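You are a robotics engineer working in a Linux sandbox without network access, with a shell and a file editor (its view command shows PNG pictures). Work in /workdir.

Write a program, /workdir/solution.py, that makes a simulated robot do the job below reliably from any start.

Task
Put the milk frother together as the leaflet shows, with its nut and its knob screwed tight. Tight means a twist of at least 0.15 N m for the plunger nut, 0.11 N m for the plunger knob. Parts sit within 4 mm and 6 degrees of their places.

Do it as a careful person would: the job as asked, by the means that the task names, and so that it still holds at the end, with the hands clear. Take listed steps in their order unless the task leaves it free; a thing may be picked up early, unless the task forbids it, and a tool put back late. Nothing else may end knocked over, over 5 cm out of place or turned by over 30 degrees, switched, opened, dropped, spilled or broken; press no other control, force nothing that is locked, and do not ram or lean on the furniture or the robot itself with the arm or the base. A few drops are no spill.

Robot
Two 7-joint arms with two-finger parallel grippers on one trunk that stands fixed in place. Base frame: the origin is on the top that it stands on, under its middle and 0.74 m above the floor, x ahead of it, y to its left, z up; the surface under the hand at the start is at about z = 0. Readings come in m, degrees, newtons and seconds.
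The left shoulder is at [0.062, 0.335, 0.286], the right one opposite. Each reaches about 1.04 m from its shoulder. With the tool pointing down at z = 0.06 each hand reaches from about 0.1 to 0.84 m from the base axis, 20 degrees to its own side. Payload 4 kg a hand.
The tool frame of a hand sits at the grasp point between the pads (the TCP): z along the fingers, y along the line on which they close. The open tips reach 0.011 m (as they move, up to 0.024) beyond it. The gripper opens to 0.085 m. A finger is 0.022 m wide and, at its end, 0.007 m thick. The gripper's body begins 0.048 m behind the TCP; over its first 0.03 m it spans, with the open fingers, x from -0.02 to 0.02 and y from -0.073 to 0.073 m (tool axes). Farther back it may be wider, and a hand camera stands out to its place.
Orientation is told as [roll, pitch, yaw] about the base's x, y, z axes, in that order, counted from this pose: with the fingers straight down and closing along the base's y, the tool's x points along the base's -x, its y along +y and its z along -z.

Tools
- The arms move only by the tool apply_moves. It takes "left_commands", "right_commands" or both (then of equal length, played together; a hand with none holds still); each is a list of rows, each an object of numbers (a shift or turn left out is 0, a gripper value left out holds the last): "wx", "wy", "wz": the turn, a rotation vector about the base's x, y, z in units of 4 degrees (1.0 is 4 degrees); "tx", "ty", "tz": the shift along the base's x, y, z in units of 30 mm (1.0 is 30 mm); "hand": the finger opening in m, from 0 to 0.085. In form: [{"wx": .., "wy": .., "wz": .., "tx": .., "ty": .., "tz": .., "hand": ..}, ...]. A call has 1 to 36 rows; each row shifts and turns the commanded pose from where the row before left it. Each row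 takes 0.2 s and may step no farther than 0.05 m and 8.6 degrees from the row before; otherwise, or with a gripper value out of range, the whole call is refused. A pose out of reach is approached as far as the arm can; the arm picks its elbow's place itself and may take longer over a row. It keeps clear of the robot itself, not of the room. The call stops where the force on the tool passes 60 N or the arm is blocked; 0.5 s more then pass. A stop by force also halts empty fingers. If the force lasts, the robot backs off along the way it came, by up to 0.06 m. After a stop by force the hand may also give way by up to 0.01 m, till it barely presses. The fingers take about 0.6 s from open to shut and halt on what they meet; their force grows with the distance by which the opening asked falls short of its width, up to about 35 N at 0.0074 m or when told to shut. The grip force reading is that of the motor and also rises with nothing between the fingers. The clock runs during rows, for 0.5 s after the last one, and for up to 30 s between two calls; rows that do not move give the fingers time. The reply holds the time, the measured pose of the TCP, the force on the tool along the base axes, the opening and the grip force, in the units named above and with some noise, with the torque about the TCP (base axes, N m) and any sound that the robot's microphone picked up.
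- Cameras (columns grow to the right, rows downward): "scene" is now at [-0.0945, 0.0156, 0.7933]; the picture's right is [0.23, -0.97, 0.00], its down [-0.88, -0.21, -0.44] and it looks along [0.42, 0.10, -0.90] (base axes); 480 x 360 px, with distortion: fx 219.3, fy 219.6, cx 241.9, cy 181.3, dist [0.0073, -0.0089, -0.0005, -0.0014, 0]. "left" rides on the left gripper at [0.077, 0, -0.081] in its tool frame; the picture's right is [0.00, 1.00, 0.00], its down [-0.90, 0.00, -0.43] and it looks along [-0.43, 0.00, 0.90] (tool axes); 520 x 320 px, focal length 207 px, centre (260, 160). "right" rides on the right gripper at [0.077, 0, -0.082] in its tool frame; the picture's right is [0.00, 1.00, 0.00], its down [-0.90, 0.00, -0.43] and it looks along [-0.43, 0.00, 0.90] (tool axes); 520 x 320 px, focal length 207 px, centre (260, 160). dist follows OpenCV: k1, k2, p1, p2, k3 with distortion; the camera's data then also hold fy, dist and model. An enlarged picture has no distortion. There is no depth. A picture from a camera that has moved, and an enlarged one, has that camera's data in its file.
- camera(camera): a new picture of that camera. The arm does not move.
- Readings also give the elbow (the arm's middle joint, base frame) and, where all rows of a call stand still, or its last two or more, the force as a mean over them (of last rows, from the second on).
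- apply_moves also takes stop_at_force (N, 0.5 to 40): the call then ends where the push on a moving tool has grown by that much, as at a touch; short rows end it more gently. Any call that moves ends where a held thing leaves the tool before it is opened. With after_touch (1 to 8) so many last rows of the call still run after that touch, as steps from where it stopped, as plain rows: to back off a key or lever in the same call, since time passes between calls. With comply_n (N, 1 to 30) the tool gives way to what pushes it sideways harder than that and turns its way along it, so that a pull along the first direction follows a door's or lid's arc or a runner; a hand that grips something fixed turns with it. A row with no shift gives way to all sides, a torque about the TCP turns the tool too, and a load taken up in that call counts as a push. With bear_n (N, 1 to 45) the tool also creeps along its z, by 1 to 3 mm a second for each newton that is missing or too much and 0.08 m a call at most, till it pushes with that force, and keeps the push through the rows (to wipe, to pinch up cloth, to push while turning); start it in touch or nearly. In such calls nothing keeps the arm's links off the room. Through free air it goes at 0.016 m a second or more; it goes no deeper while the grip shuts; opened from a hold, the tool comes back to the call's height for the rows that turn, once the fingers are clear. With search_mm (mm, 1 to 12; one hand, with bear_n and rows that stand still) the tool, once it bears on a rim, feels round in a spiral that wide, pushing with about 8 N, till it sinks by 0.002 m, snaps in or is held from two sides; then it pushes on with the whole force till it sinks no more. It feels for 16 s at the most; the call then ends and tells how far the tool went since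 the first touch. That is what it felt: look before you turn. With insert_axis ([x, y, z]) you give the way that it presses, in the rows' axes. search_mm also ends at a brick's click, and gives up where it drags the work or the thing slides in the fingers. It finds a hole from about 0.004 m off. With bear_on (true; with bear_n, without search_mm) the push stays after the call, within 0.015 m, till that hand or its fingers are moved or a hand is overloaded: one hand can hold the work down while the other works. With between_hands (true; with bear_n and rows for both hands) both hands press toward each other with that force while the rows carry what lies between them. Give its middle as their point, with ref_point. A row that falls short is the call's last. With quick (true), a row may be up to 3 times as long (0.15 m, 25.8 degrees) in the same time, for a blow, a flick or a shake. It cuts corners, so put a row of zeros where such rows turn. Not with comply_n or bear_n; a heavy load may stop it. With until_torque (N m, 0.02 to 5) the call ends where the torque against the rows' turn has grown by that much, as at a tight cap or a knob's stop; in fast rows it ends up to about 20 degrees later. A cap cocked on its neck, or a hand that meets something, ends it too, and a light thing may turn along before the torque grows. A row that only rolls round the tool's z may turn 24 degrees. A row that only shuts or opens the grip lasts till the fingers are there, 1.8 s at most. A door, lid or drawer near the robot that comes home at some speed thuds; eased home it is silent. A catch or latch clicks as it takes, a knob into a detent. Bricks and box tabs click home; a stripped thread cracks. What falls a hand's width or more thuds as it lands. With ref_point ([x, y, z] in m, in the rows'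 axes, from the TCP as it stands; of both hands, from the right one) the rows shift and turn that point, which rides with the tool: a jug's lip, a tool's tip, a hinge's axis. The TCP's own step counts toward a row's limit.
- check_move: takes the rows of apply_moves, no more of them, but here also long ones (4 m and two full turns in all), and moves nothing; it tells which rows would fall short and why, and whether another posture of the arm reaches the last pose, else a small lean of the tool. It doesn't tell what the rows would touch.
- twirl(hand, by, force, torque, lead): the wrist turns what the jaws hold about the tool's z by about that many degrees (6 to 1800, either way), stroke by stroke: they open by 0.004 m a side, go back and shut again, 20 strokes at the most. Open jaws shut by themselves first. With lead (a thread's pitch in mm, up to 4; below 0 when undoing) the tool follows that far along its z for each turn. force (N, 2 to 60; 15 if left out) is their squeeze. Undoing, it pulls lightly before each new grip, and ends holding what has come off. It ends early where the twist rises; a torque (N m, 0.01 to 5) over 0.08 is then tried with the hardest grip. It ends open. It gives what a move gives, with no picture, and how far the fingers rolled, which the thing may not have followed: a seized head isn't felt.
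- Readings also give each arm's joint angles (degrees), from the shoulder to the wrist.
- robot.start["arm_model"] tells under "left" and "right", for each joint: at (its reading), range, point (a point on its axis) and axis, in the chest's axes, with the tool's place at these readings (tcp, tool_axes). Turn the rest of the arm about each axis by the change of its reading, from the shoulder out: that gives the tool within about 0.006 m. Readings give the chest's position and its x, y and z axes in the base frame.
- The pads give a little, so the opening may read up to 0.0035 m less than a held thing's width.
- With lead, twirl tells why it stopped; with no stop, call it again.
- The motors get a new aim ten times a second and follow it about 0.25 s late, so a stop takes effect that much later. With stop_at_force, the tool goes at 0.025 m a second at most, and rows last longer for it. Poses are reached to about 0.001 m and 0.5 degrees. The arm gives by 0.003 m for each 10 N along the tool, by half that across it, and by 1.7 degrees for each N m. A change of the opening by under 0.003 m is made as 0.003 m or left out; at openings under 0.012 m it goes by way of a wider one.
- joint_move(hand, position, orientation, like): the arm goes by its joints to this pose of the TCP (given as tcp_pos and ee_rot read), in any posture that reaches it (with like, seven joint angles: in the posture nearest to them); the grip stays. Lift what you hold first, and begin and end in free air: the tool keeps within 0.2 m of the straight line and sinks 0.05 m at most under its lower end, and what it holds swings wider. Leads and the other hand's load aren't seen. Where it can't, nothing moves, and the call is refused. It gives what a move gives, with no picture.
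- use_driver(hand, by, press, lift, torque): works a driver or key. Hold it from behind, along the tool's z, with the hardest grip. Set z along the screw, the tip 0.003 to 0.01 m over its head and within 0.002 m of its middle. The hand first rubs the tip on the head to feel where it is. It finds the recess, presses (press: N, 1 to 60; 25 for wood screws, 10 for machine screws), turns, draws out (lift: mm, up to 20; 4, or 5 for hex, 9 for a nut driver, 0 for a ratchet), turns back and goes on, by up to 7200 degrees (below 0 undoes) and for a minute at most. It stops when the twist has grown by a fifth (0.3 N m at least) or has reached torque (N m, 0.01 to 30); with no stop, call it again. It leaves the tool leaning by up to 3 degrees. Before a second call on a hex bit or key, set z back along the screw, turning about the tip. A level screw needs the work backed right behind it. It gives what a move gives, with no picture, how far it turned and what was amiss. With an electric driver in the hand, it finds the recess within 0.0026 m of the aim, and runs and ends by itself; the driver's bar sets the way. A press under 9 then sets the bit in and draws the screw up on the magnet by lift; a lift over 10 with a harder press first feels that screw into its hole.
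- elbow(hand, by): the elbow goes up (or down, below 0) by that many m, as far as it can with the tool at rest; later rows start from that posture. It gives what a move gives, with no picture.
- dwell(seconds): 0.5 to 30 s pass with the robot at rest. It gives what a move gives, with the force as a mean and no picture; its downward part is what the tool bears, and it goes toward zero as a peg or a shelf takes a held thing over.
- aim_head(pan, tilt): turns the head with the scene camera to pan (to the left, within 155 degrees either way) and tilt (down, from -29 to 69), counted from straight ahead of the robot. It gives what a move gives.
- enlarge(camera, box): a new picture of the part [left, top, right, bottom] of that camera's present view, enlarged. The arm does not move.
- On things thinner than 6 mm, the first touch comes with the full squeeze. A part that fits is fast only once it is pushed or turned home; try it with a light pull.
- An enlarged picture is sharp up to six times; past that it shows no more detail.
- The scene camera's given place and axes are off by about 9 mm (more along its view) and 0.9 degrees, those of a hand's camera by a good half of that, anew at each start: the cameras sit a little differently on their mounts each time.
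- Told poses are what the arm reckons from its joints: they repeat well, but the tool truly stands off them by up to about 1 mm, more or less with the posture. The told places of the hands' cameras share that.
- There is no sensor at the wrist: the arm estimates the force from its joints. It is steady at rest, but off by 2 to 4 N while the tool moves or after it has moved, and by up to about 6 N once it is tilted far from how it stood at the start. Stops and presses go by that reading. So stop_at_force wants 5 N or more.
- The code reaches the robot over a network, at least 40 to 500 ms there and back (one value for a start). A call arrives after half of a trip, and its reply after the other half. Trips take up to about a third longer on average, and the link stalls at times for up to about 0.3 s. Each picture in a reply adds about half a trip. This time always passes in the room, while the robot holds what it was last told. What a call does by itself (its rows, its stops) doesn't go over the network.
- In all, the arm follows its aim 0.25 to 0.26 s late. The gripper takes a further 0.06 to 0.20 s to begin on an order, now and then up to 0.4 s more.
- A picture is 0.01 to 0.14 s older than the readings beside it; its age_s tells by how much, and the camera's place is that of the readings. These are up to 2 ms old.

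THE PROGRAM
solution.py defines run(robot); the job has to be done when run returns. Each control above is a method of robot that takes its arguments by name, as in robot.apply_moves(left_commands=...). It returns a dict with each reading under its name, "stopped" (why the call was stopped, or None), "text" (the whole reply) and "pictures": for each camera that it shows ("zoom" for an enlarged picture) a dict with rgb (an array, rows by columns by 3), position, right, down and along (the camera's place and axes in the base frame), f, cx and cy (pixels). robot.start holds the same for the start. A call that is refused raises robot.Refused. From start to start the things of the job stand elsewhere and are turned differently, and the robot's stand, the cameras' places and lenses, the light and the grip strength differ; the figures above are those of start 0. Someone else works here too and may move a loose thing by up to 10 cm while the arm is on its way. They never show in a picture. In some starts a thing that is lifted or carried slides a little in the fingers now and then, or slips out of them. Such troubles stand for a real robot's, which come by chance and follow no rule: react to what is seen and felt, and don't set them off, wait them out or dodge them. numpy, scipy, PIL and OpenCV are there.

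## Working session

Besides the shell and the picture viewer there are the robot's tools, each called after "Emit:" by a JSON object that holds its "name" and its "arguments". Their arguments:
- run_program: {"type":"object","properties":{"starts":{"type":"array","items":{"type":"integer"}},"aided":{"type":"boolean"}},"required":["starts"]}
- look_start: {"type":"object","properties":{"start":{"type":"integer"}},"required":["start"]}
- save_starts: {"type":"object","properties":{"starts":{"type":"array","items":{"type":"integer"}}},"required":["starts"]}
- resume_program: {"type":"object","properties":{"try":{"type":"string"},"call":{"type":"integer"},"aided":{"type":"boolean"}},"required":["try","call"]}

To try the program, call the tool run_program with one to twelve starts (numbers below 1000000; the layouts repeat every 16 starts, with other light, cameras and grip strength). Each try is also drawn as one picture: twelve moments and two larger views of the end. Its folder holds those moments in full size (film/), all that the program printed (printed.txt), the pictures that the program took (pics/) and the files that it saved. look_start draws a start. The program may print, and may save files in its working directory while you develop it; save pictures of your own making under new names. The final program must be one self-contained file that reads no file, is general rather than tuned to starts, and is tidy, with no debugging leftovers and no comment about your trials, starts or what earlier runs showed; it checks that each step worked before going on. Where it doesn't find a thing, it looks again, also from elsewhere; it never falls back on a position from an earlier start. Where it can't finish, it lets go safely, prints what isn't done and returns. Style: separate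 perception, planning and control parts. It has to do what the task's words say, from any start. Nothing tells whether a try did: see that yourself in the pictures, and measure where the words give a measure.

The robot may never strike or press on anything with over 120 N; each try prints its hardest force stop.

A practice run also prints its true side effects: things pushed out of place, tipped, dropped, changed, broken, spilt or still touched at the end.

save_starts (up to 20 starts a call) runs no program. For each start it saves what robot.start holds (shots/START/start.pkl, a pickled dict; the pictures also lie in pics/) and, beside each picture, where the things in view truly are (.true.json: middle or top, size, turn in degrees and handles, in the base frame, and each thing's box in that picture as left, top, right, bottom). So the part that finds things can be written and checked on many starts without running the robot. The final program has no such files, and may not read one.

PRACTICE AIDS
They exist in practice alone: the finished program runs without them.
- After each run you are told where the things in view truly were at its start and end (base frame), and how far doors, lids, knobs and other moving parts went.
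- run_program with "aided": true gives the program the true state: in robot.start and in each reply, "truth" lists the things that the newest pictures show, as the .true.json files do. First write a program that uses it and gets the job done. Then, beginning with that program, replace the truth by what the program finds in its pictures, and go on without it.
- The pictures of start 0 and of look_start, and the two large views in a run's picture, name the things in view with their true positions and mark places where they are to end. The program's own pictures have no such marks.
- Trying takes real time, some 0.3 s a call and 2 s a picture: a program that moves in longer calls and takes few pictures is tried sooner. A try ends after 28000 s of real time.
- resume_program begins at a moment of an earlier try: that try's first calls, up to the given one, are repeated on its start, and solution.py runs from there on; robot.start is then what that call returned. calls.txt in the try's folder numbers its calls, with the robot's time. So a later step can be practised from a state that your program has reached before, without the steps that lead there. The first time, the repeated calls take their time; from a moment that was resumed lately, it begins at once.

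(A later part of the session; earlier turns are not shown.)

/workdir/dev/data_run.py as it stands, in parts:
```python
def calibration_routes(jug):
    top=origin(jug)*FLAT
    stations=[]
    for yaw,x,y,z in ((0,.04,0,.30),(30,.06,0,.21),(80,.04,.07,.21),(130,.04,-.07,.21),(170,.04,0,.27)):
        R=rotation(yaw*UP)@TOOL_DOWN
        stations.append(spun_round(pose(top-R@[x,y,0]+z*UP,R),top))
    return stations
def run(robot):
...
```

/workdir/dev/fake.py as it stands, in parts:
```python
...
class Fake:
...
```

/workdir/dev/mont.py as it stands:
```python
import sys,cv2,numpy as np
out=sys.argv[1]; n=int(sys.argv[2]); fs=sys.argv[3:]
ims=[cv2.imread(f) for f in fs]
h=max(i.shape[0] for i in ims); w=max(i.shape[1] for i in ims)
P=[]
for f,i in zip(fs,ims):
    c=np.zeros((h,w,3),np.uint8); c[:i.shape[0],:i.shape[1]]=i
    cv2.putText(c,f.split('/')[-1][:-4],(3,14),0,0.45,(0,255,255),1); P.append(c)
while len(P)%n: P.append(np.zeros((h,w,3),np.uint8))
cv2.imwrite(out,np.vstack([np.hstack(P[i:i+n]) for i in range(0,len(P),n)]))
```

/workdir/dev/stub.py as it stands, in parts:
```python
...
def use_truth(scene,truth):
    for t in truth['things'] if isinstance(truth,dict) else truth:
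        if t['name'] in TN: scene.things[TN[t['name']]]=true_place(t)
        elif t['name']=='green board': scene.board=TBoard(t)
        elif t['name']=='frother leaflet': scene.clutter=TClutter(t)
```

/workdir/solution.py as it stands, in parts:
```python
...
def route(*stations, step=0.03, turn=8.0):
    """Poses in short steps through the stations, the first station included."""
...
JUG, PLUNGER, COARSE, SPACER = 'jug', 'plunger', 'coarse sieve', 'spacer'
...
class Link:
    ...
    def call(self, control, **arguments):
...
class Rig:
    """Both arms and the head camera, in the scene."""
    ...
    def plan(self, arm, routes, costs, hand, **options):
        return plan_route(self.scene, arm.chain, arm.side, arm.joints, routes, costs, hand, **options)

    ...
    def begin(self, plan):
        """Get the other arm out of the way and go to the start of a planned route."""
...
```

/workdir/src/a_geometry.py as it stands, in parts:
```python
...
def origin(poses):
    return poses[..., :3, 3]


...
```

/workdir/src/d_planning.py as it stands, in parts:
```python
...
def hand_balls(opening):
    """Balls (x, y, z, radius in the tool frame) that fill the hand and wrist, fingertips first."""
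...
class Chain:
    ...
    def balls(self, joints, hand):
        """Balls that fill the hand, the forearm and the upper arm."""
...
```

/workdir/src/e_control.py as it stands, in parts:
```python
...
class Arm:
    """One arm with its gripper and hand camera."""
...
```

Emit:
{"name": "run_program", "arguments": {"starts": [18,19,20,21,22,23,24,26,27,28,29,31], "aided": true}}

```text
start 18: the program ran to its end; ended at 7 s after 8 calls; force stops 0; side effects: none; picture: runs/024_start18/film.png
truly, at the start (base frame, m): frother jug middle [0.304, 0.152, 0.063], turned -150.0 degrees; plunger middle [0.416, 0.194, 0.085], turned 49.0 degrees; coarse sieve middle [0.483, 0.243, 0.016], turned -135.0 degrees; fine sieve middle [0.42, 0.373, 0.015], turned 53.0 degrees; sieve spacer middle [0.346, 0.228, 0.016], turned -67.0 degrees; frother lid middle [0.2, -0.033, 0.024], turned 63.0 degrees; plunger nut middle [0.378, 0.272, 0.017], turned -89.0 degrees; plunger knob middle [0.115, 0.058, 0.023], turned -8.0 degrees; frother leaflet middle [0.511, -0.008, 0.133], turned -136.0 degrees; green board middle [0.315, 0.148, 0.005], turned -135.0 degrees
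truly, at the end (base frame, m): frother jug middle [0.304, 0.152, 0.063], turned -150.0 degrees; plunger middle [0.416, 0.194, 0.085], turned 49.0 degrees; coarse sieve middle [0.483, 0.243, 0.016], turned -135.0 degrees; fine sieve middle [0.42, 0.373, 0.015], turned 53.0 degrees; sieve spacer middle [0.346, 0.228, 0.016], turned -67.0 degrees; frother lid middle [0.2, -0.033, 0.024], turned 63.0 degrees; plunger nut middle [0.378, 0.272, 0.017], turned -89.0 degrees; plunger knob middle [0.115, 0.058, 0.023], turned -8.0 degrees; frother leaflet middle [0.511, -0.008, 0.133], turned -136.0 degrees
grip 35.1 35.1
parked 4.0 [0.434  0.4526 0.4397] [0.3765 0.0142 0.4394]
TROUBLE the right arm was stopped: stopped (right hand): the arm was blocked; the commanded pose is now the measured one

start 19: the program ran to its end; ended at 7 s after 8 calls; force stops 0; side effects: none; picture: runs/024_start19/film.png
truly, at the start (base frame, m): frother jug middle [0.308, 0.12, 0.063], turned 43.0 degrees; plunger middle [0.406, 0.19, 0.085], turned -132.0 degrees; coarse sieve middle [0.465, 0.257, 0.016], turned -132.0 degrees; fine sieve middle [0.165, 0.107, 0.016], turned -105.0 degrees; sieve spacer middle [0.341, 0.215, 0.016], turned -146.0 degrees; frother lid middle [0.176, -0.063, 0.02], turned 15.0 degrees; plunger nut middle [0.225, 0.171, 0.017], turned -79.0 degrees; plunger knob middle [0.248, 0.051, 0.023], turned 113.0 degrees; frother leaflet middle [0.509, 0.004, 0.133], turned -131.0 degrees; green board middle [0.304, 0.153, 0.005], turned -132.0 degrees
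truly, at the end (base frame, m): frother jug middle [0.308, 0.12, 0.063], turned 43.0 degrees; plunger middle [0.406, 0.19, 0.085], turned -132.0 degrees; coarse sieve middle [0.465, 0.257, 0.016], turned -132.0 degrees; fine sieve middle [0.165, 0.107, 0.016], turned -105.0 degrees; sieve spacer middle [0.341, 0.215, 0.016], turned -146.0 degrees; frother lid middle [0.176, -0.063, 0.02], turned 15.0 degrees; plunger nut middle [0.225, 0.171, 0.017], turned -79.0 degrees; plunger knob middle [0.248, 0.051, 0.023], turned 113.0 degrees; frother leaflet middle [0.509, 0.004, 0.133], turned -131.0 degrees
grip 24.8 22.1
parked 4.3 [0.4419 0.4831 0.44  ] [0.3723 0.0536 0.4398]
TROUBLE the right arm was stopped: stopped (right hand): the arm was blocked; the commanded pose is now the measured one

start 20: the program ran to its end; ended at 9 s after 8 calls; force stops 0; side effects: none; picture: runs/024_start20/film.png
truly, at the start (base frame, m): frother jug middle [0.329, 0.135, 0.063], turned -135.0 degrees; plunger middle [0.419, 0.179, 0.085], turned -135.0 degrees; coarse sieve middle [0.483, 0.243, 0.016], turned -135.0 degrees; fine sieve middle [0.437, 0.322, 0.016], turned 56.0 degrees; sieve spacer middle [0.365, 0.294, 0.016], turned 131.0 degrees; frother lid middle [0.275, 0.032, 0.024], turned -101.0 degrees; plunger nut middle [0.24, -0.062, 0.017], turned -123.0 degrees; plunger knob middle [0.137, -0.082, 0.013], turned 140.0 degrees; frother leaflet middle [0.514, -0.048, 0.133], turned -141.0 degrees; green board middle [0.315, 0.148, 0.005], turned -135.0 degrees
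truly, at the end (base frame, m): frother jug middle [0.329, 0.135, 0.063], turned -135.0 degrees; plunger middle [0.419, 0.179, 0.085], turned -135.0 degrees; coarse sieve middle [0.483, 0.243, 0.016], turned -135.0 degrees; fine sieve middle [0.437, 0.322, 0.016], turned 56.0 degrees; sieve spacer middle [0.365, 0.294, 0.016], turned 131.0 degrees; frother lid middle [0.275, 0.032, 0.024], turned -101.0 degrees; plunger nut middle [0.24, -0.062, 0.017], turned -123.0 degrees; plunger knob middle [0.137, -0.082, 0.013], turned 140.0 degrees; frother leaflet middle [0.514, -0.048, 0.133], turned -141.0 degrees
grip 31.2 31.7
parked 4.5 [0.4948 0.4541 0.4403] [0.3746 0.032  0.4397]
TROUBLE the right arm was stopped: stopped (right hand): the arm was blocked; the commanded pose is now the measured one

start 21: the program ran to its end; ended at 82 s after 48 calls; force stops 0; side effects: none; picture: runs/024_start21/film.png
truly, at the start (base frame, m): frother jug middle [0.329, 0.135, 0.063], turned -135.0 degrees; plunger middle [0.419, 0.179, 0.085], turned -135.0 degrees; coarse sieve middle [0.494, 0.228, 0.016], turned -38.0 degrees; fine sieve middle [0.441, 0.334, 0.016], turned 14.0 degrees; sieve spacer middle [0.158, -0.087, 0.006], turned 65.0 degrees; frother lid middle [0.284, 0.047, 0.024], turned 132.0 degrees; plunger nut middle [0.196, -0.056, 0.017], turned 93.0 degrees; plunger knob middle [0.221, -0.007, 0.023], turned -142.0 degrees; frother leaflet middle [0.507, -0.033, 0.133], turned -142.0 degrees; green board middle [0.315, 0.148, 0.005], turned -135.0 degrees
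truly, at the end (base frame, m): frother jug middle [0.329, 0.135, 0.063], turned -135.0 degrees; plunger middle [0.419, 0.179, 0.085], turned -135.0 degrees; coarse sieve middle [0.494, 0.228, 0.016], turned -38.0 degrees; fine sieve middle [0.441, 0.334, 0.016], turned 14.0 degrees; sieve spacer middle [0.158, -0.087, 0.006], turned 65.0 degrees; frother lid middle [0.284, 0.047, 0.024], turned 132.0 degrees; plunger nut middle [0.196, -0.056, 0.017], turned 93.0 degrees; plunger knob middle [0.221, -0.007, 0.023], turned -142.0 degrees; green board middle [0.315, 0.148, 0.005], turned -135.0 degrees; frother leaflet middle [0.507, -0.033, 0.133], turned -142.0 degrees
grip 27.3 25.6
parked 4.8 [0.4784 0.3573 0.4395] [ 0.3687 -0.0701  0.4402]
cal left 29.4 [  44.    8.    8.  105.   -1.   67. -161.] [  42.5    8.2    5.9  104.8   -0.9   67.  -161.2]
cal right 53.4 [ 46.  44. -38.  55.  25.  88. 154.] [ 44.8  44.4 -39.3  55.5  26.4  87.3 153.8]
plunger left cost 1.9 lean 0 62.3 [ 22.3  15.   -0.4 101.7   0.2  63.2 -82.5]
   held None 0.0051 32.7
   slip [2.6, 6.9, 11.3, 15.4, 19.3, 18.2, 18.9]
TROUBLE the left arm did not get there: None

start 22: the program ran to its end; ended at 73 s after 47 calls; force stops 0; side effects: none; picture: runs/024_start22/film.png
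truly, at the start (base frame, m): frother jug middle [0.271, 0.176, 0.063], turned -77.0 degrees; plunger middle [0.32, 0.273, 0.085], turned -90.0 degrees; coarse sieve middle [0.354, 0.382, 0.016], turned 93.0 degrees; fine sieve middle [0.185, 0.39, 0.016], turned -14.0 degrees; frother lid middle [0.316, 0.043, 0.024], turned -90.0 degrees; plunger nut middle [0.241, 0.009, 0.017], turned -153.0 degrees; plunger knob middle [0.194, -0.094, 0.013], turned -97.0 degrees; frother leaflet middle [0.515, 0.189, 0.133], turned -91.0 degrees; green board middle [0.268, 0.178, 0.005], turned -90.0 degrees
truly, at the end (base frame, m): frother jug middle [0.271, 0.176, 0.063], turned -77.0 degrees; plunger middle [0.32, 0.273, 0.085], turned -90.0 degrees; coarse sieve middle [0.354, 0.382, 0.016], turned 93.0 degrees; fine sieve middle [0.185, 0.39, 0.016], turned -14.0 degrees; sieve spacer middle [0.236, 0.466, 0.006], turned -40.0 degrees; frother lid middle [0.316, 0.043, 0.024], turned -90.0 degrees; plunger nut middle [0.241, 0.009, 0.017], turned -153.0 degrees; plunger knob middle [0.194, -0.094, 0.013], turned -97.0 degrees; green board middle [0.268, 0.178, 0.005], turned -90.0 degrees; frother leaflet middle [0.515, 0.189, 0.133], turned -91.0 degrees
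grip 17.2 17.4
parked 4.2 [0.4224 0.6082 0.44  ] [0.3735 0.0442 0.4396]
cal left 28.2 [  29.   -3.  -17.  117.   -1.   66. -111.] [  32.8   -3.4  -13.4  116.9   -1.3   66.4 -110.6]
cal right 49.7 [ 53.  44. -38.  56.  25.  87. 162.] [ 51.8  43.8 -40.2  56.8  26.8  86.8 160.4]
plunger right cost 2.4 lean 0 55.2 [ 66.1  54.4  -2.6  32.1   2.5  93.4 127.6]
   held None 0.0053 21.4
   slip [2.9, 5.5, 7.9, 10.7, 10.1, 9.8, 10.8]
TROUBLE the right arm did not get there: None

start 23: the program ran to its end; ended at 78 s after 47 calls; force stops 0; side effects: none; picture: runs/024_start23/film.png
truly, at the start (base frame, m): frother jug middle [0.223, 0.015, 0.063], turned -70.0 degrees; plunger middle [0.27, 0.123, 0.085], turned -90.0 degrees; coarse sieve middle [0.27, 0.213, 0.016], turned -90.0 degrees; fine sieve middle [0.151, 0.26, 0.015], turned 77.0 degrees; sieve spacer middle [0.134, 0.172, 0.016], turned -17.0 degrees; frother lid middle [0.252, -0.185, 0.024], turned 34.0 degrees; plunger nut middle [0.198, -0.075, 0.017], turned 85.0 degrees; plunger knob middle [0.134, -0.169, 0.023], turned 83.0 degrees; frother leaflet middle [0.486, 0.051, 0.133], turned -87.0 degrees; green board middle [0.218, 0.028, 0.005], turned -90.0 degrees
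truly, at the end (base frame, m): frother jug middle [0.223, 0.015, 0.063], turned -70.0 degrees; plunger middle [0.27, 0.123, 0.085], turned -90.0 degrees; coarse sieve middle [0.27, 0.213, 0.016], turned -90.0 degrees; fine sieve middle [0.151, 0.26, 0.015], turned 77.0 degrees; sieve spacer middle [0.134, 0.172, 0.016], turned -17.0 degrees; frother lid middle [0.252, -0.185, 0.024], turned 34.0 degrees; plunger nut middle [0.198, -0.075, 0.017], turned 85.0 degrees; plunger knob middle [0.134, -0.169, 0.023], turned 83.0 degrees; green board middle [0.218, 0.028, 0.005], turned -90.0 degrees; frother leaflet middle [0.486, 0.051, 0.133], turned -87.0 degrees
grip 28.0 28.3
parked 4.6 [0.4953 0.4608 0.44  ] [ 0.4583 -0.0309  0.4399]
cal left 29.5 [  82.   14.   19.   99.   -5.   69. -157.] [  73.5   13.2    7.3   98.5   -1.5   68.2 -161.3]
cal right 52.1 [ 48.  17. -23.  95.   7.  70. 158.] [ 44.8  17.7 -27.   94.6   8.7  69.7 156.3]
plunger right cost 1.6 lean 0 58.2 [ 62.9  29.   -3.3  80.3   1.6  70.9 128.6]
   held None 0.0051 34.9
   slip [3.7, 9.4, 11.1, 15.7, 16.4, 17.6, 17.1]
TROUBLE the right arm did not get there: None

start 24: the program ran to its end; ended at 59 s after 46 calls; force stops 0; side effects: none; picture: runs/024_start24/film.png
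truly, at the start (base frame, m): frother jug middle [0.329, 0.135, 0.063], turned -135.0 degrees; plunger middle [0.419, 0.179, 0.085], turned -135.0 degrees; coarse sieve middle [0.483, 0.243, 0.016], turned -135.0 degrees; fine sieve middle [0.373, 0.331, 0.016], turned -163.0 degrees; frother lid middle [0.281, -0.007, 0.024], turned 137.0 degrees; plunger nut middle [0.142, -0.092, 0.007], turned 25.0 degrees; plunger knob middle [0.219, -0.128, 0.013], turned 50.0 degrees; frother leaflet middle [0.502, -0.015, 0.133], turned -137.0 degrees; green board middle [0.315, 0.148, 0.005], turned -135.0 degrees
truly, at the end (base frame, m): frother jug middle [0.329, 0.135, 0.063], turned -135.0 degrees; plunger middle [0.42, 0.18, 0.085], turned -135.0 degrees; coarse sieve middle [0.483, 0.243, 0.016], turned -135.0 degrees; fine sieve middle [0.373, 0.331, 0.016], turned -163.0 degrees; frother lid middle [0.281, -0.007, 0.024], turned 137.0 degrees; plunger nut middle [0.142, -0.092, 0.007], turned 25.0 degrees; plunger knob middle [0.219, -0.128, 0.013], turned 50.0 degrees; green board middle [0.315, 0.149, 0.005], turned -135.0 degrees; frother leaflet middle [0.502, -0.015, 0.133], turned -137.0 degrees
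grip 22.9 23.0
parked 4.0 [0.3402 0.3091 0.4396] [ 0.3724 -0.0536  0.44  ]
cal left 16.5 [ 53.  -2.  14. 116.   0.  66. -29.] [ 48.   -1.6   9.1 115.3   0.4  66.1 -29.2]
cal right 37.7 [ 46.  44. -38.  55.  25.  88. 154.] [ 44.4  44.7 -40.4  55.4  27.1  87.6 153.4]
plunger right cost 2.4 lean 0 42.5 [ 53.6  47.6  -2.9  46.    2.   86.8 139.3]
   held None 0.0056 26.3
   slip [3.0, 5.8, 8.6, 11.3, 14.1, 16.3, 17.8]
TROUBLE the right arm did not get there: None

start 26: the program ran to its end; ended at 183 s after 130 calls; force stops 0; side effects: none; picture: runs/024_start26/film.png
truly, at the start (base frame, m): frother jug middle [0.303, 0.175, 0.063], turned 85.0 degrees; plunger middle [0.419, 0.25, 0.085], turned -135.0 degrees; coarse sieve middle [0.483, 0.313, 0.016], turned -135.0 degrees; fine sieve middle [0.409, 0.387, 0.016], turned -135.0 degrees; sieve spacer middle [0.578, 0.41, 0.006], turned -152.0 degrees; frother lid middle [0.178, 0.013, 0.021], turned 38.0 degrees; plunger nut middle [0.077, 0.062, 0.007], turned 102.0 degrees; plunger knob middle [0.129, 0.124, 0.023], turned 31.0 degrees; frother leaflet middle [0.536, 0.042, 0.133], turned -131.0 degrees; green board middle [0.315, 0.219, 0.005], turned -135.0 degrees
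truly, at the end (base frame, m): frother jug middle [0.303, 0.175, 0.063], turned 85.0 degrees; plunger middle [0.42, 0.25, 0.085], turned -135.0 degrees; coarse sieve middle [0.483, 0.313, 0.016], turned -136.0 degrees; fine sieve middle [0.41, 0.386, 0.016], turned -135.0 degrees; sieve spacer middle [0.579, 0.41, 0.006], turned -153.0 degrees; frother lid middle [0.178, 0.013, 0.021], turned 38.0 degrees; plunger nut middle [0.076, 0.062, 0.007], turned 102.0 degrees; plunger knob middle [0.129, 0.124, 0.023], turned 29.0 degrees; green board middle [0.315, 0.219, 0.005], turned -135.0 degrees; frother leaflet middle [0.536, 0.042, 0.133], turned -131.0 degrees
grip 20.2 20.2
parked 4.4 [0.4614 0.4874 0.4396] [0.3756 0.0011 0.4402]
cal left 25.8 [  37.    7.    4.  106.   -1.   67. -158.] [  37.4    7.1    4.6  106.    -0.7   67.  -157.5]
cal right 47.0 [ 49.  48. -36.  47.  26.  91. 156.] [ 48.6  47.9 -36.9  47.2  26.8  90.9 154.9]
plunger left cost 2.6 lean 0 55.5 [  11.6   12.1   -0.6  105.5    0.1   62.2 -131.9]
   held None 0.0053 23.4
   slip [2.6, 7.2, 11.6, 14.8, 14.1, 15.6, 15.4]
coarse sieve left cost 1.5 lean 0 79.0 [   3.7   28.4    2.   106.3   -1.3   45.2 -105.9]
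   held None 0.0192 25.2
spacer left cost 1.2 lean 0 96.0 [  -8.9   40.1    0.    86.4    0.    53.5 -111.2]
   held None 0.018 24.7
fine sieve left cost 1.9 lean 0 113.8 [ -8.6  21.6   0.6 119.2   0.2  39.1 -81. ]
   held None 0.0201 24.1
nut right cost 11.3 lean 0 138.8 [ 86.   26.9  -2.1 112.9   1.7  40.2 -44.4]
   held None 0.026 25.2
lid right cost 0.8 lean 0 155.8 [ 69.6  21.4  -1.8 117.1   1.2  41.2 -42.4]
knob right cost 1.0 lean 0 162.6 [ 79.8  32.5  -1.9  99.5   1.2  48.1 -37.1]
   held None 0.0288 24.9
   slip [3.1, 7.1, 11.2, 12.7, 12.6, 15.8, 18.1]
TROUBLE the right arm did not get there: None

start 27: the program ran to its end; ended at 75 s after 48 calls; force stops 0; side effects: none; picture: runs/024_start27/film.png
truly, at the start (base frame, m): frother jug middle [0.258, 0.206, 0.063], turned 23.0 degrees; plunger middle [0.32, 0.323, 0.085], turned -90.0 degrees; coarse sieve middle [0.32, 0.413, 0.016], turned -90.0 degrees; fine sieve middle [0.211, 0.384, 0.016], turned -177.0 degrees; sieve spacer middle [0.39, 0.404, 0.006], turned 21.0 degrees; frother lid middle [0.328, 0.046, 0.024], turned 167.0 degrees; plunger nut middle [0.237, -0.01, 0.013], turned -91.0 degrees; plunger knob middle [0.211, 0.06, 0.023], turned 9.0 degrees; frother leaflet middle [0.533, 0.264, 0.133], turned -86.0 degrees; green board middle [0.268, 0.228, 0.005], turned -90.0 degrees
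truly, at the end (base frame, m): frother jug middle [0.259, 0.206, 0.063], turned 23.0 degrees; plunger middle [0.321, 0.323, 0.085], turned -90.0 degrees; coarse sieve middle [0.32, 0.413, 0.016], turned -90.0 degrees; fine sieve middle [0.211, 0.384, 0.016], turned -177.0 degrees; sieve spacer middle [0.39, 0.404, 0.006], turned 21.0 degrees; frother lid middle [0.328, 0.046, 0.024], turned 167.0 degrees; plunger nut middle [0.237, -0.01, 0.013], turned -91.0 degrees; plunger knob middle [0.211, 0.06, 0.023], turned 9.0 degrees; green board middle [0.268, 0.228, 0.005], turned -90.0 degrees; frother leaflet middle [0.533, 0.264, 0.133], turned -86.0 degrees
grip 31.5 31.7
parked 4.4 [0.4264 0.6539 0.4403] [0.3758 0.0156 0.4399]
cal left 28.2 [  25.   -4.  -17.  117.   -1.   66. -106.] [  30.3   -3.9  -11.8  117.5   -0.9   65.9 -106.7]
cal right 49.8 [ 54.  47. -37.  50.  26.  90. 163.] [ 53.6  47.2 -39.1  49.7  27.7  90.3 162.7]
plunger left cost 2.4 lean 0 58.3 [  -0.6   -1.9   -1.3  121.5   -0.4   60.3 -105.2]
   held None 0.0052 37.0
   slip [5.1, 8.1, 13.5, 18.3, 22.1, 22.0, 21.8]
TROUBLE the left arm did not get there: None

start 28: the program ran to its end; ended at 67 s after 47 calls; force stops 0; side effects: none; picture: runs/024_start28/film.png
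truly, at the start (base frame, m): frother jug middle [0.336, 0.129, 0.063], turned -135.0 degrees; plunger middle [0.419, 0.179, 0.085], turned -135.0 degrees; coarse sieve middle [0.483, 0.243, 0.016], turned -135.0 degrees; fine sieve middle [0.433, 0.367, 0.014], turned -16.0 degrees; frother lid middle [0.275, 0.011, 0.024], turned 30.0 degrees; plunger nut middle [0.294, 0.236, 0.017], turned -144.0 degrees; plunger knob middle [0.134, -0.095, 0.013], turned -11.0 degrees; frother leaflet middle [0.513, 0.003, 0.133], turned -134.0 degrees; green board middle [0.315, 0.148, 0.005], turned -135.0 degrees
truly, at the end (base frame, m): frother jug middle [0.336, 0.13, 0.063], turned -135.0 degrees; plunger middle [0.419, 0.18, 0.085], turned -135.0 degrees; coarse sieve middle [0.483, 0.243, 0.016], turned -135.0 degrees; fine sieve middle [0.433, 0.367, 0.014], turned -16.0 degrees; frother lid middle [0.275, 0.011, 0.024], turned 30.0 degrees; plunger nut middle [0.294, 0.236, 0.017], turned -144.0 degrees; plunger knob middle [0.134, -0.095, 0.013], turned -11.0 degrees; frother leaflet middle [0.513, 0.003, 0.133], turned -134.0 degrees; green board middle [0.315, 0.149, 0.005], turned -135.0 degrees
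grip 28.2 31.4
parked 4.0 [0.4621 0.5553 0.4399] [0.3757 0.0083 0.4399]
cal left 24.0 [  46.    9.   10.  103.   -2.   67. -160.] [  40.4    9.2    3.3  103.5   -0.4   66.9 -162.3]
cal right 45.2 [ 45.  44. -38.  55.  25.  87. 155.] [ 43.5  44.5 -40.4  55.5  27.1  87.5 154.2]
plunger right cost 2.4 lean 0 50.5 [ 53.7  47.3  -2.8  46.6   2.1  86.2 139.2]
   held None 0.0056 37.3
   slip [2.9, 5.8, 8.6, 11.4, 14.6, 16.7, 19.7]
TROUBLE the right arm did not get there: None

start 29: the program ran to its end; ended at 167 s after 124 calls; force stops 0; side effects: none; picture: runs/024_start29/film.png
truly, at the start (base frame, m): frother jug middle [0.287, 0.178, 0.063], turned -90.0 degrees; plunger middle [0.32, 0.273, 0.085], turned -90.0 degrees; coarse sieve middle [0.35, 0.365, 0.016], turned -59.0 degrees; fine sieve middle [0.22, 0.334, 0.016], turned 180.0 degrees; frother lid middle [0.296, 0.066, 0.024], turned -73.0 degrees; plunger nut middle [0.222, -0.017, 0.017], turned 88.0 degrees; plunger knob middle [0.433, 0.071, 0.014], turned 48.0 degrees; frother leaflet middle [0.532, 0.197, 0.133], turned -85.0 degrees; green board middle [0.268, 0.178, 0.005], turned -90.0 degrees
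truly, at the end (base frame, m): frother jug middle [0.287, 0.178, 0.063], turned -90.0 degrees; plunger middle [0.32, 0.273, 0.085], turned -90.0 degrees; coarse sieve middle [0.352, 0.364, 0.016], turned -53.0 degrees; fine sieve middle [0.219, 0.334, 0.016], turned -172.0 degrees; frother lid middle [0.297, 0.065, 0.024], turned -72.0 degrees; plunger nut middle [0.221, -0.017, 0.017], turned 88.0 degrees; plunger knob middle [0.433, 0.071, 0.014], turned 48.0 degrees; frother leaflet middle [0.532, 0.197, 0.133], turned -85.0 degrees; green board middle [0.268, 0.178, 0.005], turned -90.0 degrees
grip 15.8 16.3
parked 4.6 [0.3663 0.4481 0.4398] [0.3746 0.0304 0.4403]
cal left 25.7 [  28.    1.  -11.  112.    0.   66. -164.] [  27.9    1.3  -10.9  112.4    0.4   66.2 -163.7]
cal right 47.9 [ 53.  45. -37.  53.  26.  89. 163.] [ 51.6  45.8 -40.2  53.1  27.5  88.6 162.3]
plunger right cost 2.4 lean 0 53.2 [ 65.9  54.4  -2.   31.9   1.4  93.5 127.8]
   held None 0.0051 18.7
   slip [3.1, 5.5, 7.1, 9.5, 9.6, 9.9, 11.2]
coarse sieve left cost 5.4 lean 10 79.2 [-18.4  19.1   0.3 124.4 -12.4  42.7 -46.7]
   held None 0.0199 19.7
spacer left cost 32.2 lean 35 95.9 [-20.   28.8  -0.5 130.8 -17.4  54.1 -11.1]
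   held None 0.0179 20.1
fine sieve left cost 10.7 lean 30 111.5 [-17.4  28.2  -0.1 122.4  -7.   59.1  -7.6]
   held None 0.0183 19.5
nut right cost 2.1 lean 0 128.9 [ 60.5  21.6  -2.4 119.8   1.4  38.3 145.7]
   held None 0.0261 19.8
lid right cost 3.3 lean 0 146.9 [58.  31.4 -1.6 98.2  1.  50.4 89.7]
   held None 0.0242 19.8
knob right cost 8.0 lean 0 165.1 [ 44.8  42.7  -3.5  80.6   2.8  56.8 131.3]

start 31: the program ran to its end; ended at 9 s after 8 calls; force stops 0; side effects: none; picture: runs/024_start31/film.png
truly, at the start (base frame, m): frother jug middle [0.329, 0.135, 0.063], turned -135.0 degrees; plunger middle [0.419, 0.179, 0.085], turned -135.0 degrees; coarse sieve middle [0.483, 0.243, 0.016], turned -135.0 degrees; fine sieve middle [0.453, 0.346, 0.014], turned 124.0 degrees; sieve spacer middle [0.288, 0.217, 0.016], turned 2.0 degrees; frother lid middle [0.237, -0.033, 0.024], turned 41.0 degrees; plunger nut middle [0.214, 0.069, 0.017], turned 26.0 degrees; plunger knob middle [0.296, 0.042, 0.023], turned -83.0 degrees; frother leaflet middle [0.498, -0.013, 0.133], turned -132.0 degrees; green board middle [0.315, 0.148, 0.005], turned -135.0 degrees
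truly, at the end (base frame, m): frother jug middle [0.329, 0.135, 0.063], turned -135.0 degrees; plunger middle [0.419, 0.179, 0.085], turned -135.0 degrees; coarse sieve middle [0.483, 0.243, 0.016], turned -135.0 degrees; fine sieve middle [0.453, 0.346, 0.014], turned 124.0 degrees; sieve spacer middle [0.288, 0.217, 0.016], turned 2.0 degrees; frother lid middle [0.237, -0.033, 0.024], turned 41.0 degrees; plunger nut middle [0.214, 0.069, 0.017], turned 26.0 degrees; plunger knob middle [0.296, 0.042, 0.023], turned -83.0 degrees; frother leaflet middle [0.498, -0.013, 0.133], turned -132.0 degrees
grip 24.3 21.4
parked 4.8 [0.4529 0.4543 0.4399] [0.3732 0.0441 0.4401]
TROUBLE the right arm was stopped: stopped (right hand): the arm was blocked; the commanded pose is now the measured one
```

```bash
cd /workdir; for d in runs/024*; do echo == $d; cut -c1-110 $d/printed.txt; done
```

```text
== runs/024_start18
grip 35.1 35.1
parked 4.0 [0.434  0.4526 0.4397] [0.3765 0.0142 0.4394]
TROUBLE the right arm was stopped: stopped (right hand): the arm was blocked; the commanded pose is now the me
== runs/024_start19
grip 24.8 22.1
parked 4.3 [0.4419 0.4831 0.44  ] [0.3723 0.0536 0.4398]
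TROUBLE the right arm was stopped: stopped (right hand): the arm was blocked; the commanded pose is now the me
== runs/024_start20
grip 31.2 31.7
parked 4.5 [0.4948 0.4541 0.4403] [0.3746 0.032  0.4397]
TROUBLE the right arm was stopped: stopped (right hand): the arm was blocked; the commanded pose is now the me
== runs/024_start21
grip 27.3 25.6
parked 4.8 [0.4784 0.3573 0.4395] [ 0.3687 -0.0701  0.4402]
cal left 29.4 [  44.    8.    8.  105.   -1.   67. -161.] [  42.5    8.2    5.9  104.8   -0.9   67.  -161.2]
cal right 53.4 [ 46.  44. -38.  55.  25.  88. 154.] [ 44.8  44.4 -39.3  55.5  26.4  87.3 153.8]
plunger left cost 1.9 lean 0 62.3 [ 22.3  15.   -0.4 101.7   0.2  63.2 -82.5]
   held None 0.0051 32.7
   slip [2.6, 6.9, 11.3, 15.4, 19.3, 18.2, 18.9]
TROUBLE the left arm did not get there: None
== runs/024_start22
grip 17.2 17.4
parked 4.2 [0.4224 0.6082 0.44  ] [0.3735 0.0442 0.4396]
cal left 28.2 [  29.   -3.  -17.  117.   -1.   66. -111.] [  32.8   -3.4  -13.4  116.9   -1.3   66.4 -110.6]
cal right 49.7 [ 53.  44. -38.  56.  25.  87. 162.] [ 51.8  43.8 -40.2  56.8  26.8  86.8 160.4]
plunger right cost 2.4 lean 0 55.2 [ 66.1  54.4  -2.6  32.1   2.5  93.4 127.6]
   held None 0.0053 21.4
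   slip [2.9, 5.5, 7.9, 10.7, 10.1, 9.8, 10.8]
TROUBLE the right arm did not get there: None
== runs/024_start23
grip 28.0 28.3
parked 4.6 [0.4953 0.4608 0.44  ] [ 0.4583 -0.0309  0.4399]
cal left 29.5 [  82.   14.   19.   99.   -5.   69. -157.] [  73.5   13.2    7.3   98.5   -1.5   68.2 -161.3]
cal right 52.1 [ 48.  17. -23.  95.   7.  70. 158.] [ 44.8  17.7 -27.   94.6   8.7  69.7 156.3]
plunger right cost 1.6 lean 0 58.2 [ 62.9  29.   -3.3  80.3   1.6  70.9 128.6]
   held None 0.0051 34.9
   slip [3.7, 9.4, 11.1, 15.7, 16.4, 17.6, 17.1]
TROUBLE the right arm did not get there: None
== runs/024_start24
grip 22.9 23.0
parked 4.0 [0.3402 0.3091 0.4396] [ 0.3724 -0.0536  0.44  ]
cal left 16.5 [ 53.  -2.  14. 116.   0.  66. -29.] [ 48.   -1.6   9.1 115.3   0.4  66.1 -29.2]
cal right 37.7 [ 46.  44. -38.  55.  25.  88. 154.] [ 44.4  44.7 -40.4  55.4  27.1  87.6 153.4]
plunger right cost 2.4 lean 0 42.5 [ 53.6  47.6  -2.9  46.    2.   86.8 139.3]
   held None 0.0056 26.3
   slip [3.0, 5.8, 8.6, 11.3, 14.1, 16.3, 17.8]
TROUBLE the right arm did not get there: None
== runs/024_start26
grip 20.2 20.2
parked 4.4 [0.4614 0.4874 0.4396] [0.3756 0.0011 0.4402]
cal left 25.8 [  37.    7.    4.  106.   -1.   67. -158.] [  37.4    7.1    4.6  106.    -0.7   67.  -157.5]
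cal right 47.0 [ 49.  48. -36.  47.  26.  91. 156.] [ 48.6  47.9 -36.9  47.2  26.8  90.9 154.9]
plunger left cost 2.6 lean 0 55.5 [  11.6   12.1   -0.6  105.5    0.1   62.2 -131.9]
   held None 0.0053 23.4
   slip [2.6, 7.2, 11.6, 14.8, 14.1, 15.6, 15.4]
coarse sieve left cost 1.5 lean 0 79.0 [   3.7   28.4    2.   106.3   -1.3   45.2 -105.9]
   held None 0.0192 25.2
spacer left cost 1.2 lean 0 96.0 [  -8.9   40.1    0.    86.4    0.    53.5 -111.2]
   held None 0.018 24.7
fine sieve left cost 1.9 lean 0 113.8 [ -8.6  21.6   0.6 119.2   0.2  39.1 -81. ]
   held None 0.0201 24.1
nut right cost 11.3 lean 0 138.8 [ 86.   26.9  -2.1 112.9   1.7  40.2 -44.4]
   held None 0.026 25.2
lid right cost 0.8 lean 0 155.8 [ 69.6  21.4  -1.8 117.1   1.2  41.2 -42.4]
knob right cost 1.0 lean 0 162.6 [ 79.8  32.5  -1.9  99.5   1.2  48.1 -37.1]
   held None 0.0288 24.9
   slip [3.1, 7.1, 11.2, 12.7, 12.6, 15.8, 18.1]
TROUBLE the right arm did not get there: None
== runs/024_start27
grip 31.5 31.7
parked 4.4 [0.4264 0.6539 0.4403] [0.3758 0.0156 0.4399]
cal left 28.2 [  25.   -4.  -17.  117.   -1.   66. -106.] [  30.3   -3.9  -11.8  117.5   -0.9   65.9 -106.7]
cal right 49.8 [ 54.  47. -37.  50.  26.  90. 163.] [ 53.6  47.2 -39.1  49.7  27.7  90.3 162.7]
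plunger left cost 2.4 lean 0 58.3 [  -0.6   -1.9   -1.3  121.5   -0.4   60.3 -105.2]
   held None 0.0052 37.0
   slip [5.1, 8.1, 13.5, 18.3, 22.1, 22.0, 21.8]
TROUBLE the left arm did not get there: None
== runs/024_start28
grip 28.2 31.4
parked 4.0 [0.4621 0.5553 0.4399] [0.3757 0.0083 0.4399]
cal left 24.0 [  46.    9.   10.  103.   -2.   67. -160.] [  40.4    9.2    3.3  103.5   -0.4   66.9 -162.3]
cal right 45.2 [ 45.  44. -38.  55.  25.  87. 155.] [ 43.5  44.5 -40.4  55.5  27.1  87.5 154.2]
plunger right cost 2.4 lean 0 50.5 [ 53.7  47.3  -2.8  46.6   2.1  86.2 139.2]
   held None 0.0056 37.3
   slip [2.9, 5.8, 8.6, 11.4, 14.6, 16.7, 19.7]
TROUBLE the right arm did not get there: None
== runs/024_start29
grip 15.8 16.3
parked 4.6 [0.3663 0.4481 0.4398] [0.3746 0.0304 0.4403]
cal left 25.7 [  28.    1.  -11.  112.    0.   66. -164.] [  27.9    1.3  -10.9  112.4    0.4   66.2 -163.7]
cal right 47.9 [ 53.  45. -37.  53.  26.  89. 163.] [ 51.6  45.8 -40.2  53.1  27.5  88.6 162.3]
plunger right cost 2.4 lean 0 53.2 [ 65.9  54.4  -2.   31.9   1.4  93.5 127.8]
   held None 0.0051 18.7
   slip [3.1, 5.5, 7.1, 9.5, 9.6, 9.9, 11.2]
coarse sieve left cost 5.4 lean 10 79.2 [-18.4  19.1   0.3 124.4 -12.4  42.7 -46.7]
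   held None 0.0199 19.7
spacer left cost 32.2 lean 35 95.9 [-20.   28.8  -0.5 130.8 -17.4  54.1 -11.1]
   held None 0.0179 20.1
fine sieve left cost 10.7 lean 30 111.5 [-17.4  28.2  -0.1 122.4  -7.   59.1  -7.6]
   held None 0.0183 19.5
nut right cost 2.1 lean 0 128.9 [ 60.5  21.6  -2.4 119.8   1.4  38.3 145.7]
   held None 0.0261 19.8
lid right cost 3.3 lean 0 146.9 [58.  31.4 -1.6 98.2  1.  50.4 89.7]
   held None 0.0242 19.8
knob right cost 8.0 lean 0 165.1 [ 44.8  42.7  -3.5  80.6   2.8  56.8 131.3]
== runs/024_start31
grip 24.3 21.4
parked 4.8 [0.4529 0.4543 0.4399] [0.3732 0.0441 0.4401]
TROUBLE the right arm was stopped: stopped (right hand): the arm was blocked; the commanded pose is now the me
```

View /workdir/runs/024_start20/film.png

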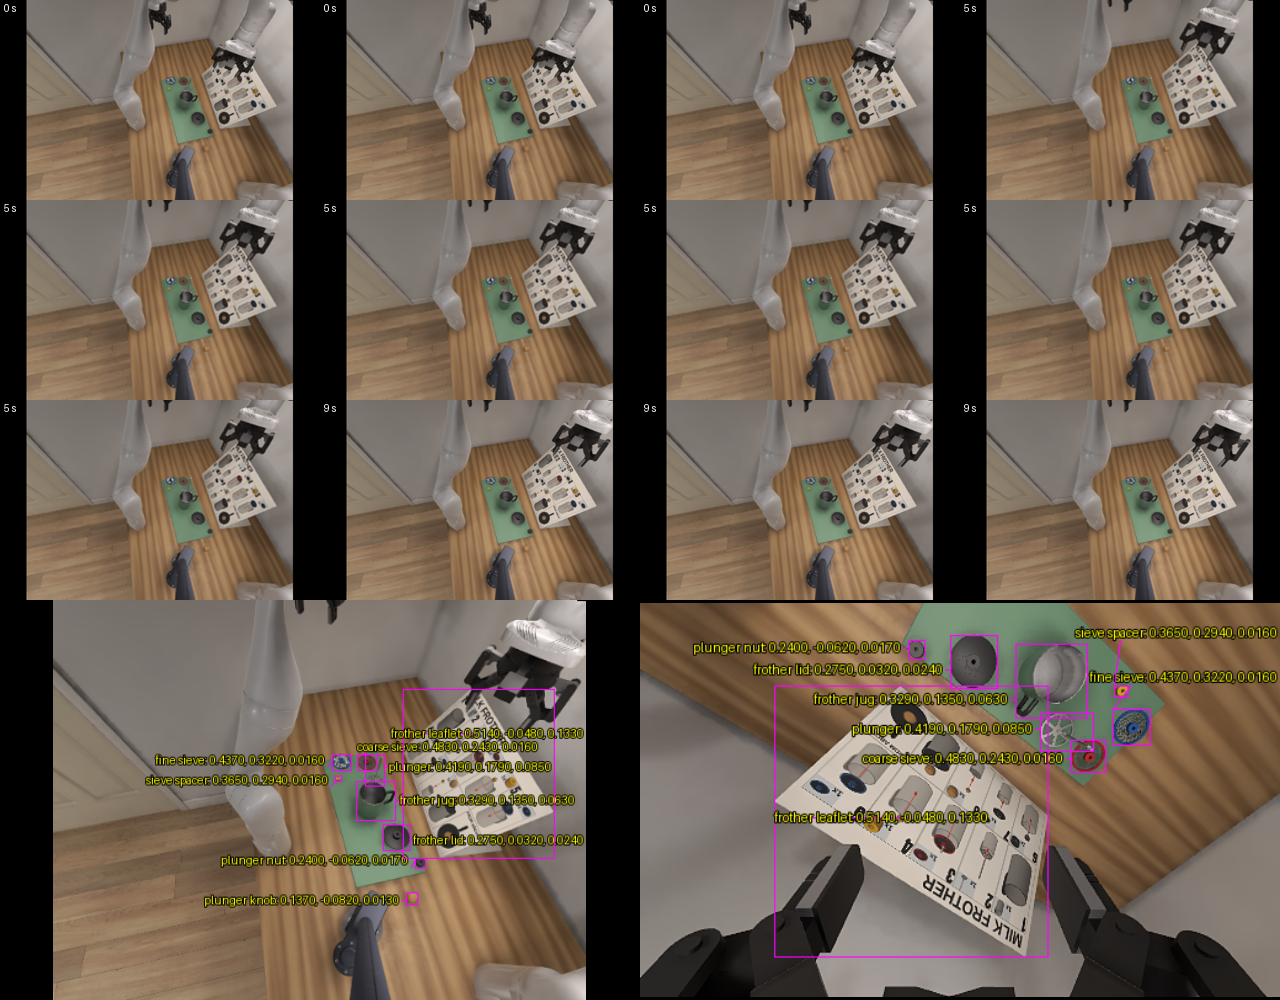

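```bash
cd /workdir; cat > /tmp/t.py <<'E'
import sys; sys.argv=['x']; exec(open('/workdir/dev/fake.py').read().split("if __name__")[0])
np.set_printoptions(precision=3,suppress=True,linewidth=150)
old=S.Arm.swing
def sw(s,j,T):
    B=s.chain.balls(np.linspace(s.joints,j,10),S.hand_balls(.085))
    w=((B[...,:2]-np.array([.315,.148]))@np.array([.7071,-.7071])+B[...,3])
    print('swing',s.side,s.joints,'->',j.round(),S.origin(T),'beyond board centre max',w.max(-1),w.argmax(-1)); old(s,j,T)
S.Arm.swing=sw
for k in (4,2):
    try: S.run(Fake(k))
    except Exception as e: print(e)
E
cd /tmp/w; python /tmp/t.py | grep -A1 'swing right' | head -40
```

```text
swing right [ 46.2  20.8   0.4  56.3  -0.1 102.9 134.2] -> [ 30.  -6.   0.  91.   0.  95. 150.] [ 0.294 -0.195  0.42 ] beyond board centre max [0.217 0.221 0.234 0.246 0.256 0.265 0.272 0.278 0.283 0.286] [28  8  8  8  8  8  8  8  8  8]
swing left [   2.4   21.    39.3   59.6  -13.4  103.5 -148.2] -> [ 34.  -3.   0. 111.  -0.  72.  11.] [0.287 0.177 0.3  ] beyond board centre max [-0.065 -0.05  -0.025 -0.002  0.033  0.055  0.06   0.06   0.069  0.062] [ 8 17 17 12  7  7  7 15 13 13]
--
swing right [ 29.7  -5.9   0.   91.3   0.   94.6 150.3] -> [62. 27. -0. 72. -0. 81. -2.] [0.296 0.114 0.3  ] beyond board centre max [0.286 0.266 0.252 0.237 0.219 0.217 0.216 0.214 0.212 0.209] [ 8  8 22 22 27 28 28 28 28 28]
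cal right 48.3 [ 46.  44. -38.  55.  25.  88. 154.] [ 45.5  44.3 -37.6  54.9  25.2  87.6 154.5]
swing right [ 45.5  44.3 -37.6  54.9  25.2  87.6 154.5] -> [ 55.  47.  -0.  43.  -0.  90. 140.] [0.419 0.179 0.261] beyond board centre max [0.218 0.217 0.216 0.215 0.214 0.213 0.213 0.212 0.211 0.21 ] [28 28 28 28 28 28 28 28 28 28]
plunger right cost 2.2 lean 0 52.7 [ 54.6  47.2  -0.1  46.6   0.   86.2 140.3]
--
swing right [ 54.7  47.1  -0.   43.2  -0.   89.7 140.3] -> [ 50.   6.  -0.  79.   0.  95. 130.] [ 0.291 -0.054  0.42 ] beyond board centre max [0.21  0.211 0.212 0.213 0.214 0.215 0.215 0.216 0.217 0.217] [28 28 28 28 28 28 28 28 28 28]
swing left [ -15.2    6.4    0.    79.    -0.    94.7 -104.8] -> [ 11.  21.  -0.  95.  -0.  64. -86.] [0.483 0.243 0.23 ] beyond board centre max [-0.081 -0.058 -0.036 -0.013  0.012  0.036  0.059  0.081  0.101  0.119] [21 21 21 21 12 12 12 12  7  7]
--
swing right [ 49.8   6.4  -0.   79.    0.   94.7 130.2] -> [ 56.   7.  -0. 114.  -0.  59.  94.] [ 0.24  -0.062  0.23 ] beyond board centre max [0.217 0.217 0.217 0.217 0.217 0.217 0.217 0.216 0.216 0.216] [28 28 28 28 28 28 28 28 28 28]
nut right cost 3.6 lean 0 123.5 [ 55.9  18.9   0.  124.7  -0.   36.4  94.2]
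--
swing right [ 55.9   7.4   0.  114.   -0.   58.6  94.2] -> [59. 20.  0. 97. -0. 63. 61.] [0.275 0.032 0.23 ] beyond board centre max [0.216 0.216 0.216 0.215 0.215 0.214 0.214 0.213 0.213 0.213] [28 28 28 28 28 28 28 28 28 28]
lid right cost 2.3 lean 0 139.1 [ 59.1  27.2  -0.  106.2   0.   46.7  60.9]
--
swing right [59.1 19.5  0.  97.5 -0.  63.  60.9] -> [ 30.  -6.   0.  91.   0.  95. 150.] [ 0.294 -0.195  0.42 ] beyond board centre max [0.213 0.214 0.216 0.217 0.218 0.224 0.239 0.253 0.271 0.286] [28 28 28 28 28 22 22  8  8  8]
swing left [  1.1  14.2   0.  105.2  -0.   60.6 -61.1] -> [  79.   19.    0.   98.   -0.   63. -139.] [ 0.137 -0.082  0.23 ] beyond board centre max [0.037 0.077 0.111 0.137 0.155 0.165 0.165 0.156 0.138 0.11 ] [7 7 7 7 7 7 7 7 7 7]
--
swing right [ 48.3  23.5   0.8  52.1  -0.3 104.4 132.2] -> [ 30.  -6.   0.  91.   0.  95. 150.] [ 0.294 -0.195  0.42 ] beyond board centre max [0.216 0.217 0.224 0.238 0.25  0.261 0.27  0.277 0.282 0.286] [28 28  8  8  8  8  8  8  8  8]
swing left [  24.7   15.5   60.9   70.7  -13.8  101.2 -147.4] -> [ 33.  -7.   0. 115.   0.  73.  12.] [0.266 0.197 0.3  ] beyond board centre max [-0.07  -0.062 -0.044 -0.027  0.005  0.023  0.026  0.028  0.037  0.033] [ 8 17 17 12  7  7  7 15 13 13]
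--
swing right [ 29.7  -5.9   0.   91.3   0.   94.6 150.3] -> [65. 28.  0. 70.  0. 82. -5.] [0.274 0.134 0.3  ] beyond board centre max [0.286 0.264 0.249 0.231 0.218 0.217 0.215 0.213 0.21  0.207] [ 8  8 22 22 28 28 28 28 28 28]
cal right 48.4 [ 49.  45. -37.  52.  26.  89. 152.] [ 49.1  45.5 -37.2  52.4  25.6  88.8 152.2]
swing right [ 49.1  45.5 -37.2  52.4  25.6  88.8 152.2] -> [ 50.   6.  -0.  79.   0.  95. 130.] [ 0.291 -0.054  0.42 ] beyond board centre max [0.215 0.215 0.215 0.215 0.216 0.216 0.216 0.217 0.217 0.217] [28 28 28 28 28 28 28 28 28 28]
swing left [ -15.2    6.4    0.    79.     0.    94.7 -104.8] -> [ 21.  13.  -0. 101.   0.  66. -81.] [0.416 0.194 0.261] beyond board centre max [-0.081 -0.056 -0.032 -0.006  0.02   0.043  0.065  0.084  0.1    0.112] [21 21 21 12 12 12  7  7  7  7]
--
swing right [ 49.8   6.4  -0.   78.9   0.   94.7 130.2] -> [ 64.   8.  -0. 113.   0.  59. 160.] [ 0.2   -0.033  0.23 ] beyond board centre max [0.217 0.217 0.217 0.217 0.216 0.216 0.216 0.215 0.215 0.215] [28 28 28 28 28 28 28 28 28 28]
lid right cost 2.1 lean 0 128.6 [ 64.5  17.7   0.  122.7   0.   39.6 160.5]
--
swing right [ 64.5   8.1   0.  113.1  -0.   58.8 160.5] -> [ 82.  16.  -0. 103.   0.  61. 158.] [0.115 0.058 0.23 ] beyond board centre max [0.215 0.214 0.213 0.212 0.212 0.211 0.21  0.209 0.208 0.206] [28 28 28 28 28 28 28 28 28 28]
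knob right cost 3.9 lean 0 143.2 [ 81.7  25.6   0.  112.5   0.   42.  158.3]
```

```bash
cd /workdir; cat > /tmp/exp.py <<'E'
def run(robot):
    rig=Rig(robot); scene=rig.scene; L,R=rig.arms['left'],rig.arms['right']
    use_truth(scene,robot.start['truth'])
    rig.link.call('apply_moves',**{a.side+'_commands':[{'tz':float((.44-origin(a.pose)[2])/.15)}]*5 for a in(L,R)})
    old=Arm.swing
    def sw(s,j,T):
        print('swing',s.side,s.joints,'->',j.round(),origin(T),T[:3,0])
        try: old(s,j,T)
        finally: print(rig.link.readings['text'])
    Arm.swing=sw
    st=calibration_routes(scene.things[JUG]); plan=rig.plan(L,route(*st),np.zeros(24),hand_balls(.085))
    try: rig.begin(plan)
    except Trouble as e: print(e)
    robot.aim_head(pan=-50,tilt=25); robot.camera(camera='scene');robot.aim_head(pan=-80,tilt=45); robot.camera(camera='scene')
E
sed -n '1,7p' dev/data_run.py > /tmp/cal.py; cat src/[a-e]*.py dev/stub.py /tmp/cal.py /tmp/exp.py > solution.py
```

```text
(no output)
```

Emit:
{"name": "run_program", "arguments": {"starts": [20], "aided": true}}

```text
start 20: the program ran to its end; ended at 9 s after 6 calls; force stops 1, the hardest at 60 N; side effects: none; picture: runs/025_start20/film.png
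truly, at the start (base frame, m): frother jug middle [0.329, 0.135, 0.063], turned -135.0 degrees; plunger middle [0.419, 0.179, 0.085], turned -135.0 degrees; coarse sieve middle [0.483, 0.243, 0.016], turned -135.0 degrees; fine sieve middle [0.437, 0.322, 0.016], turned 56.0 degrees; sieve spacer middle [0.365, 0.294, 0.016], turned 131.0 degrees; frother lid middle [0.275, 0.032, 0.024], turned -101.0 degrees; plunger nut middle [0.24, -0.062, 0.017], turned -123.0 degrees; plunger knob middle [0.137, -0.082, 0.013], turned 140.0 degrees; frother leaflet middle [0.514, -0.048, 0.133], turned -141.0 degrees; green board middle [0.315, 0.148, 0.005], turned -135.0 degrees
truly, at the end (base frame, m): frother jug middle [0.329, 0.135, 0.063], turned -135.0 degrees; plunger middle [0.419, 0.179, 0.085], turned -135.0 degrees; coarse sieve middle [0.483, 0.243, 0.016], turned -135.0 degrees; fine sieve middle [0.437, 0.322, 0.016], turned 56.0 degrees; sieve spacer middle [0.365, 0.294, 0.016], turned 131.0 degrees; frother lid middle [0.275, 0.032, 0.024], turned -101.0 degrees; plunger nut middle [0.24, -0.062, 0.017], turned -123.0 degrees; frother leaflet middle [0.514, -0.048, 0.133], turned -141.0 degrees
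swing right [ 48.6  24.8  -0.7  50.1   0.5 105.1 130.9] -> [30. -6. -0. 91.  0. 95. 90.] [ 0.2939 -0.195   0.42  ] [-0.5    0.866  0.   ]
time: 4.2
left_tcp_pos: [0.4954, 0.454, 0.4401]
left_ee_rot: [0.0, 0.0, 0.1]
left_wrist_force: [-1.7, -1.6, 0.5]
left_torque: [0.2, -0.21, -0.1]
left_opening: 0.0851
left_grip_force: 0.0
left_joint angles: [16.5, 26.4, 62.2, 58.5, -24.3, 107.0, -144.5]
left_elbow: [0.2472, 0.2839, 0.6599]
right_tcp_pos: [0.369, -0.0288, 0.4439]
right_ee_rot: [0.0, -0.2, -14.4]
right_wrist_force: [2.1, -0.2, 0.0]
right_torque: [0.18, 0.28, -0.13]
right_opening: 0.0851
right_grip_force: 0.0
right_joint angles: [45.3, 17.0, 1.7, 61.0, -0.4, 101.9, 121.9]
right_elbow: [0.1508, -0.2459, 0.6882]
the right wrist leant on something, up to 17 N
chest position: [0.0001, 0.0, 0.2857]
chest axes: [[1.0, 0.0, 0.0], [0.0, 1.0, 0.0001], [0.0, -0.0001, 1.0]]
head pan, tilt: [33.6, 60.2]
stops so far: 1, the hardest at 60 N
stopped (right hand): the force on the tool passed its limit at 60 N (the readings are from after the stop); the commanded pose is now the measured one
the right arm was stopped: stopped (right hand): the force on the tool passed its limit at 60 N (the readings are from after the stop); the commanded pose is now the measured one
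```

```bash
cd /workdir; ls runs/025*/pics; python dev/mont.py dev/m.png 2 $(ls runs/025*/pics/*scene.png | tail -2)
```

```text
000_left.json
000_left.png
000_right.json
000_right.png
000_scene.json
000_scene.png
005_scene.json
005_scene.png
007_scene.json
007_scene.png
```

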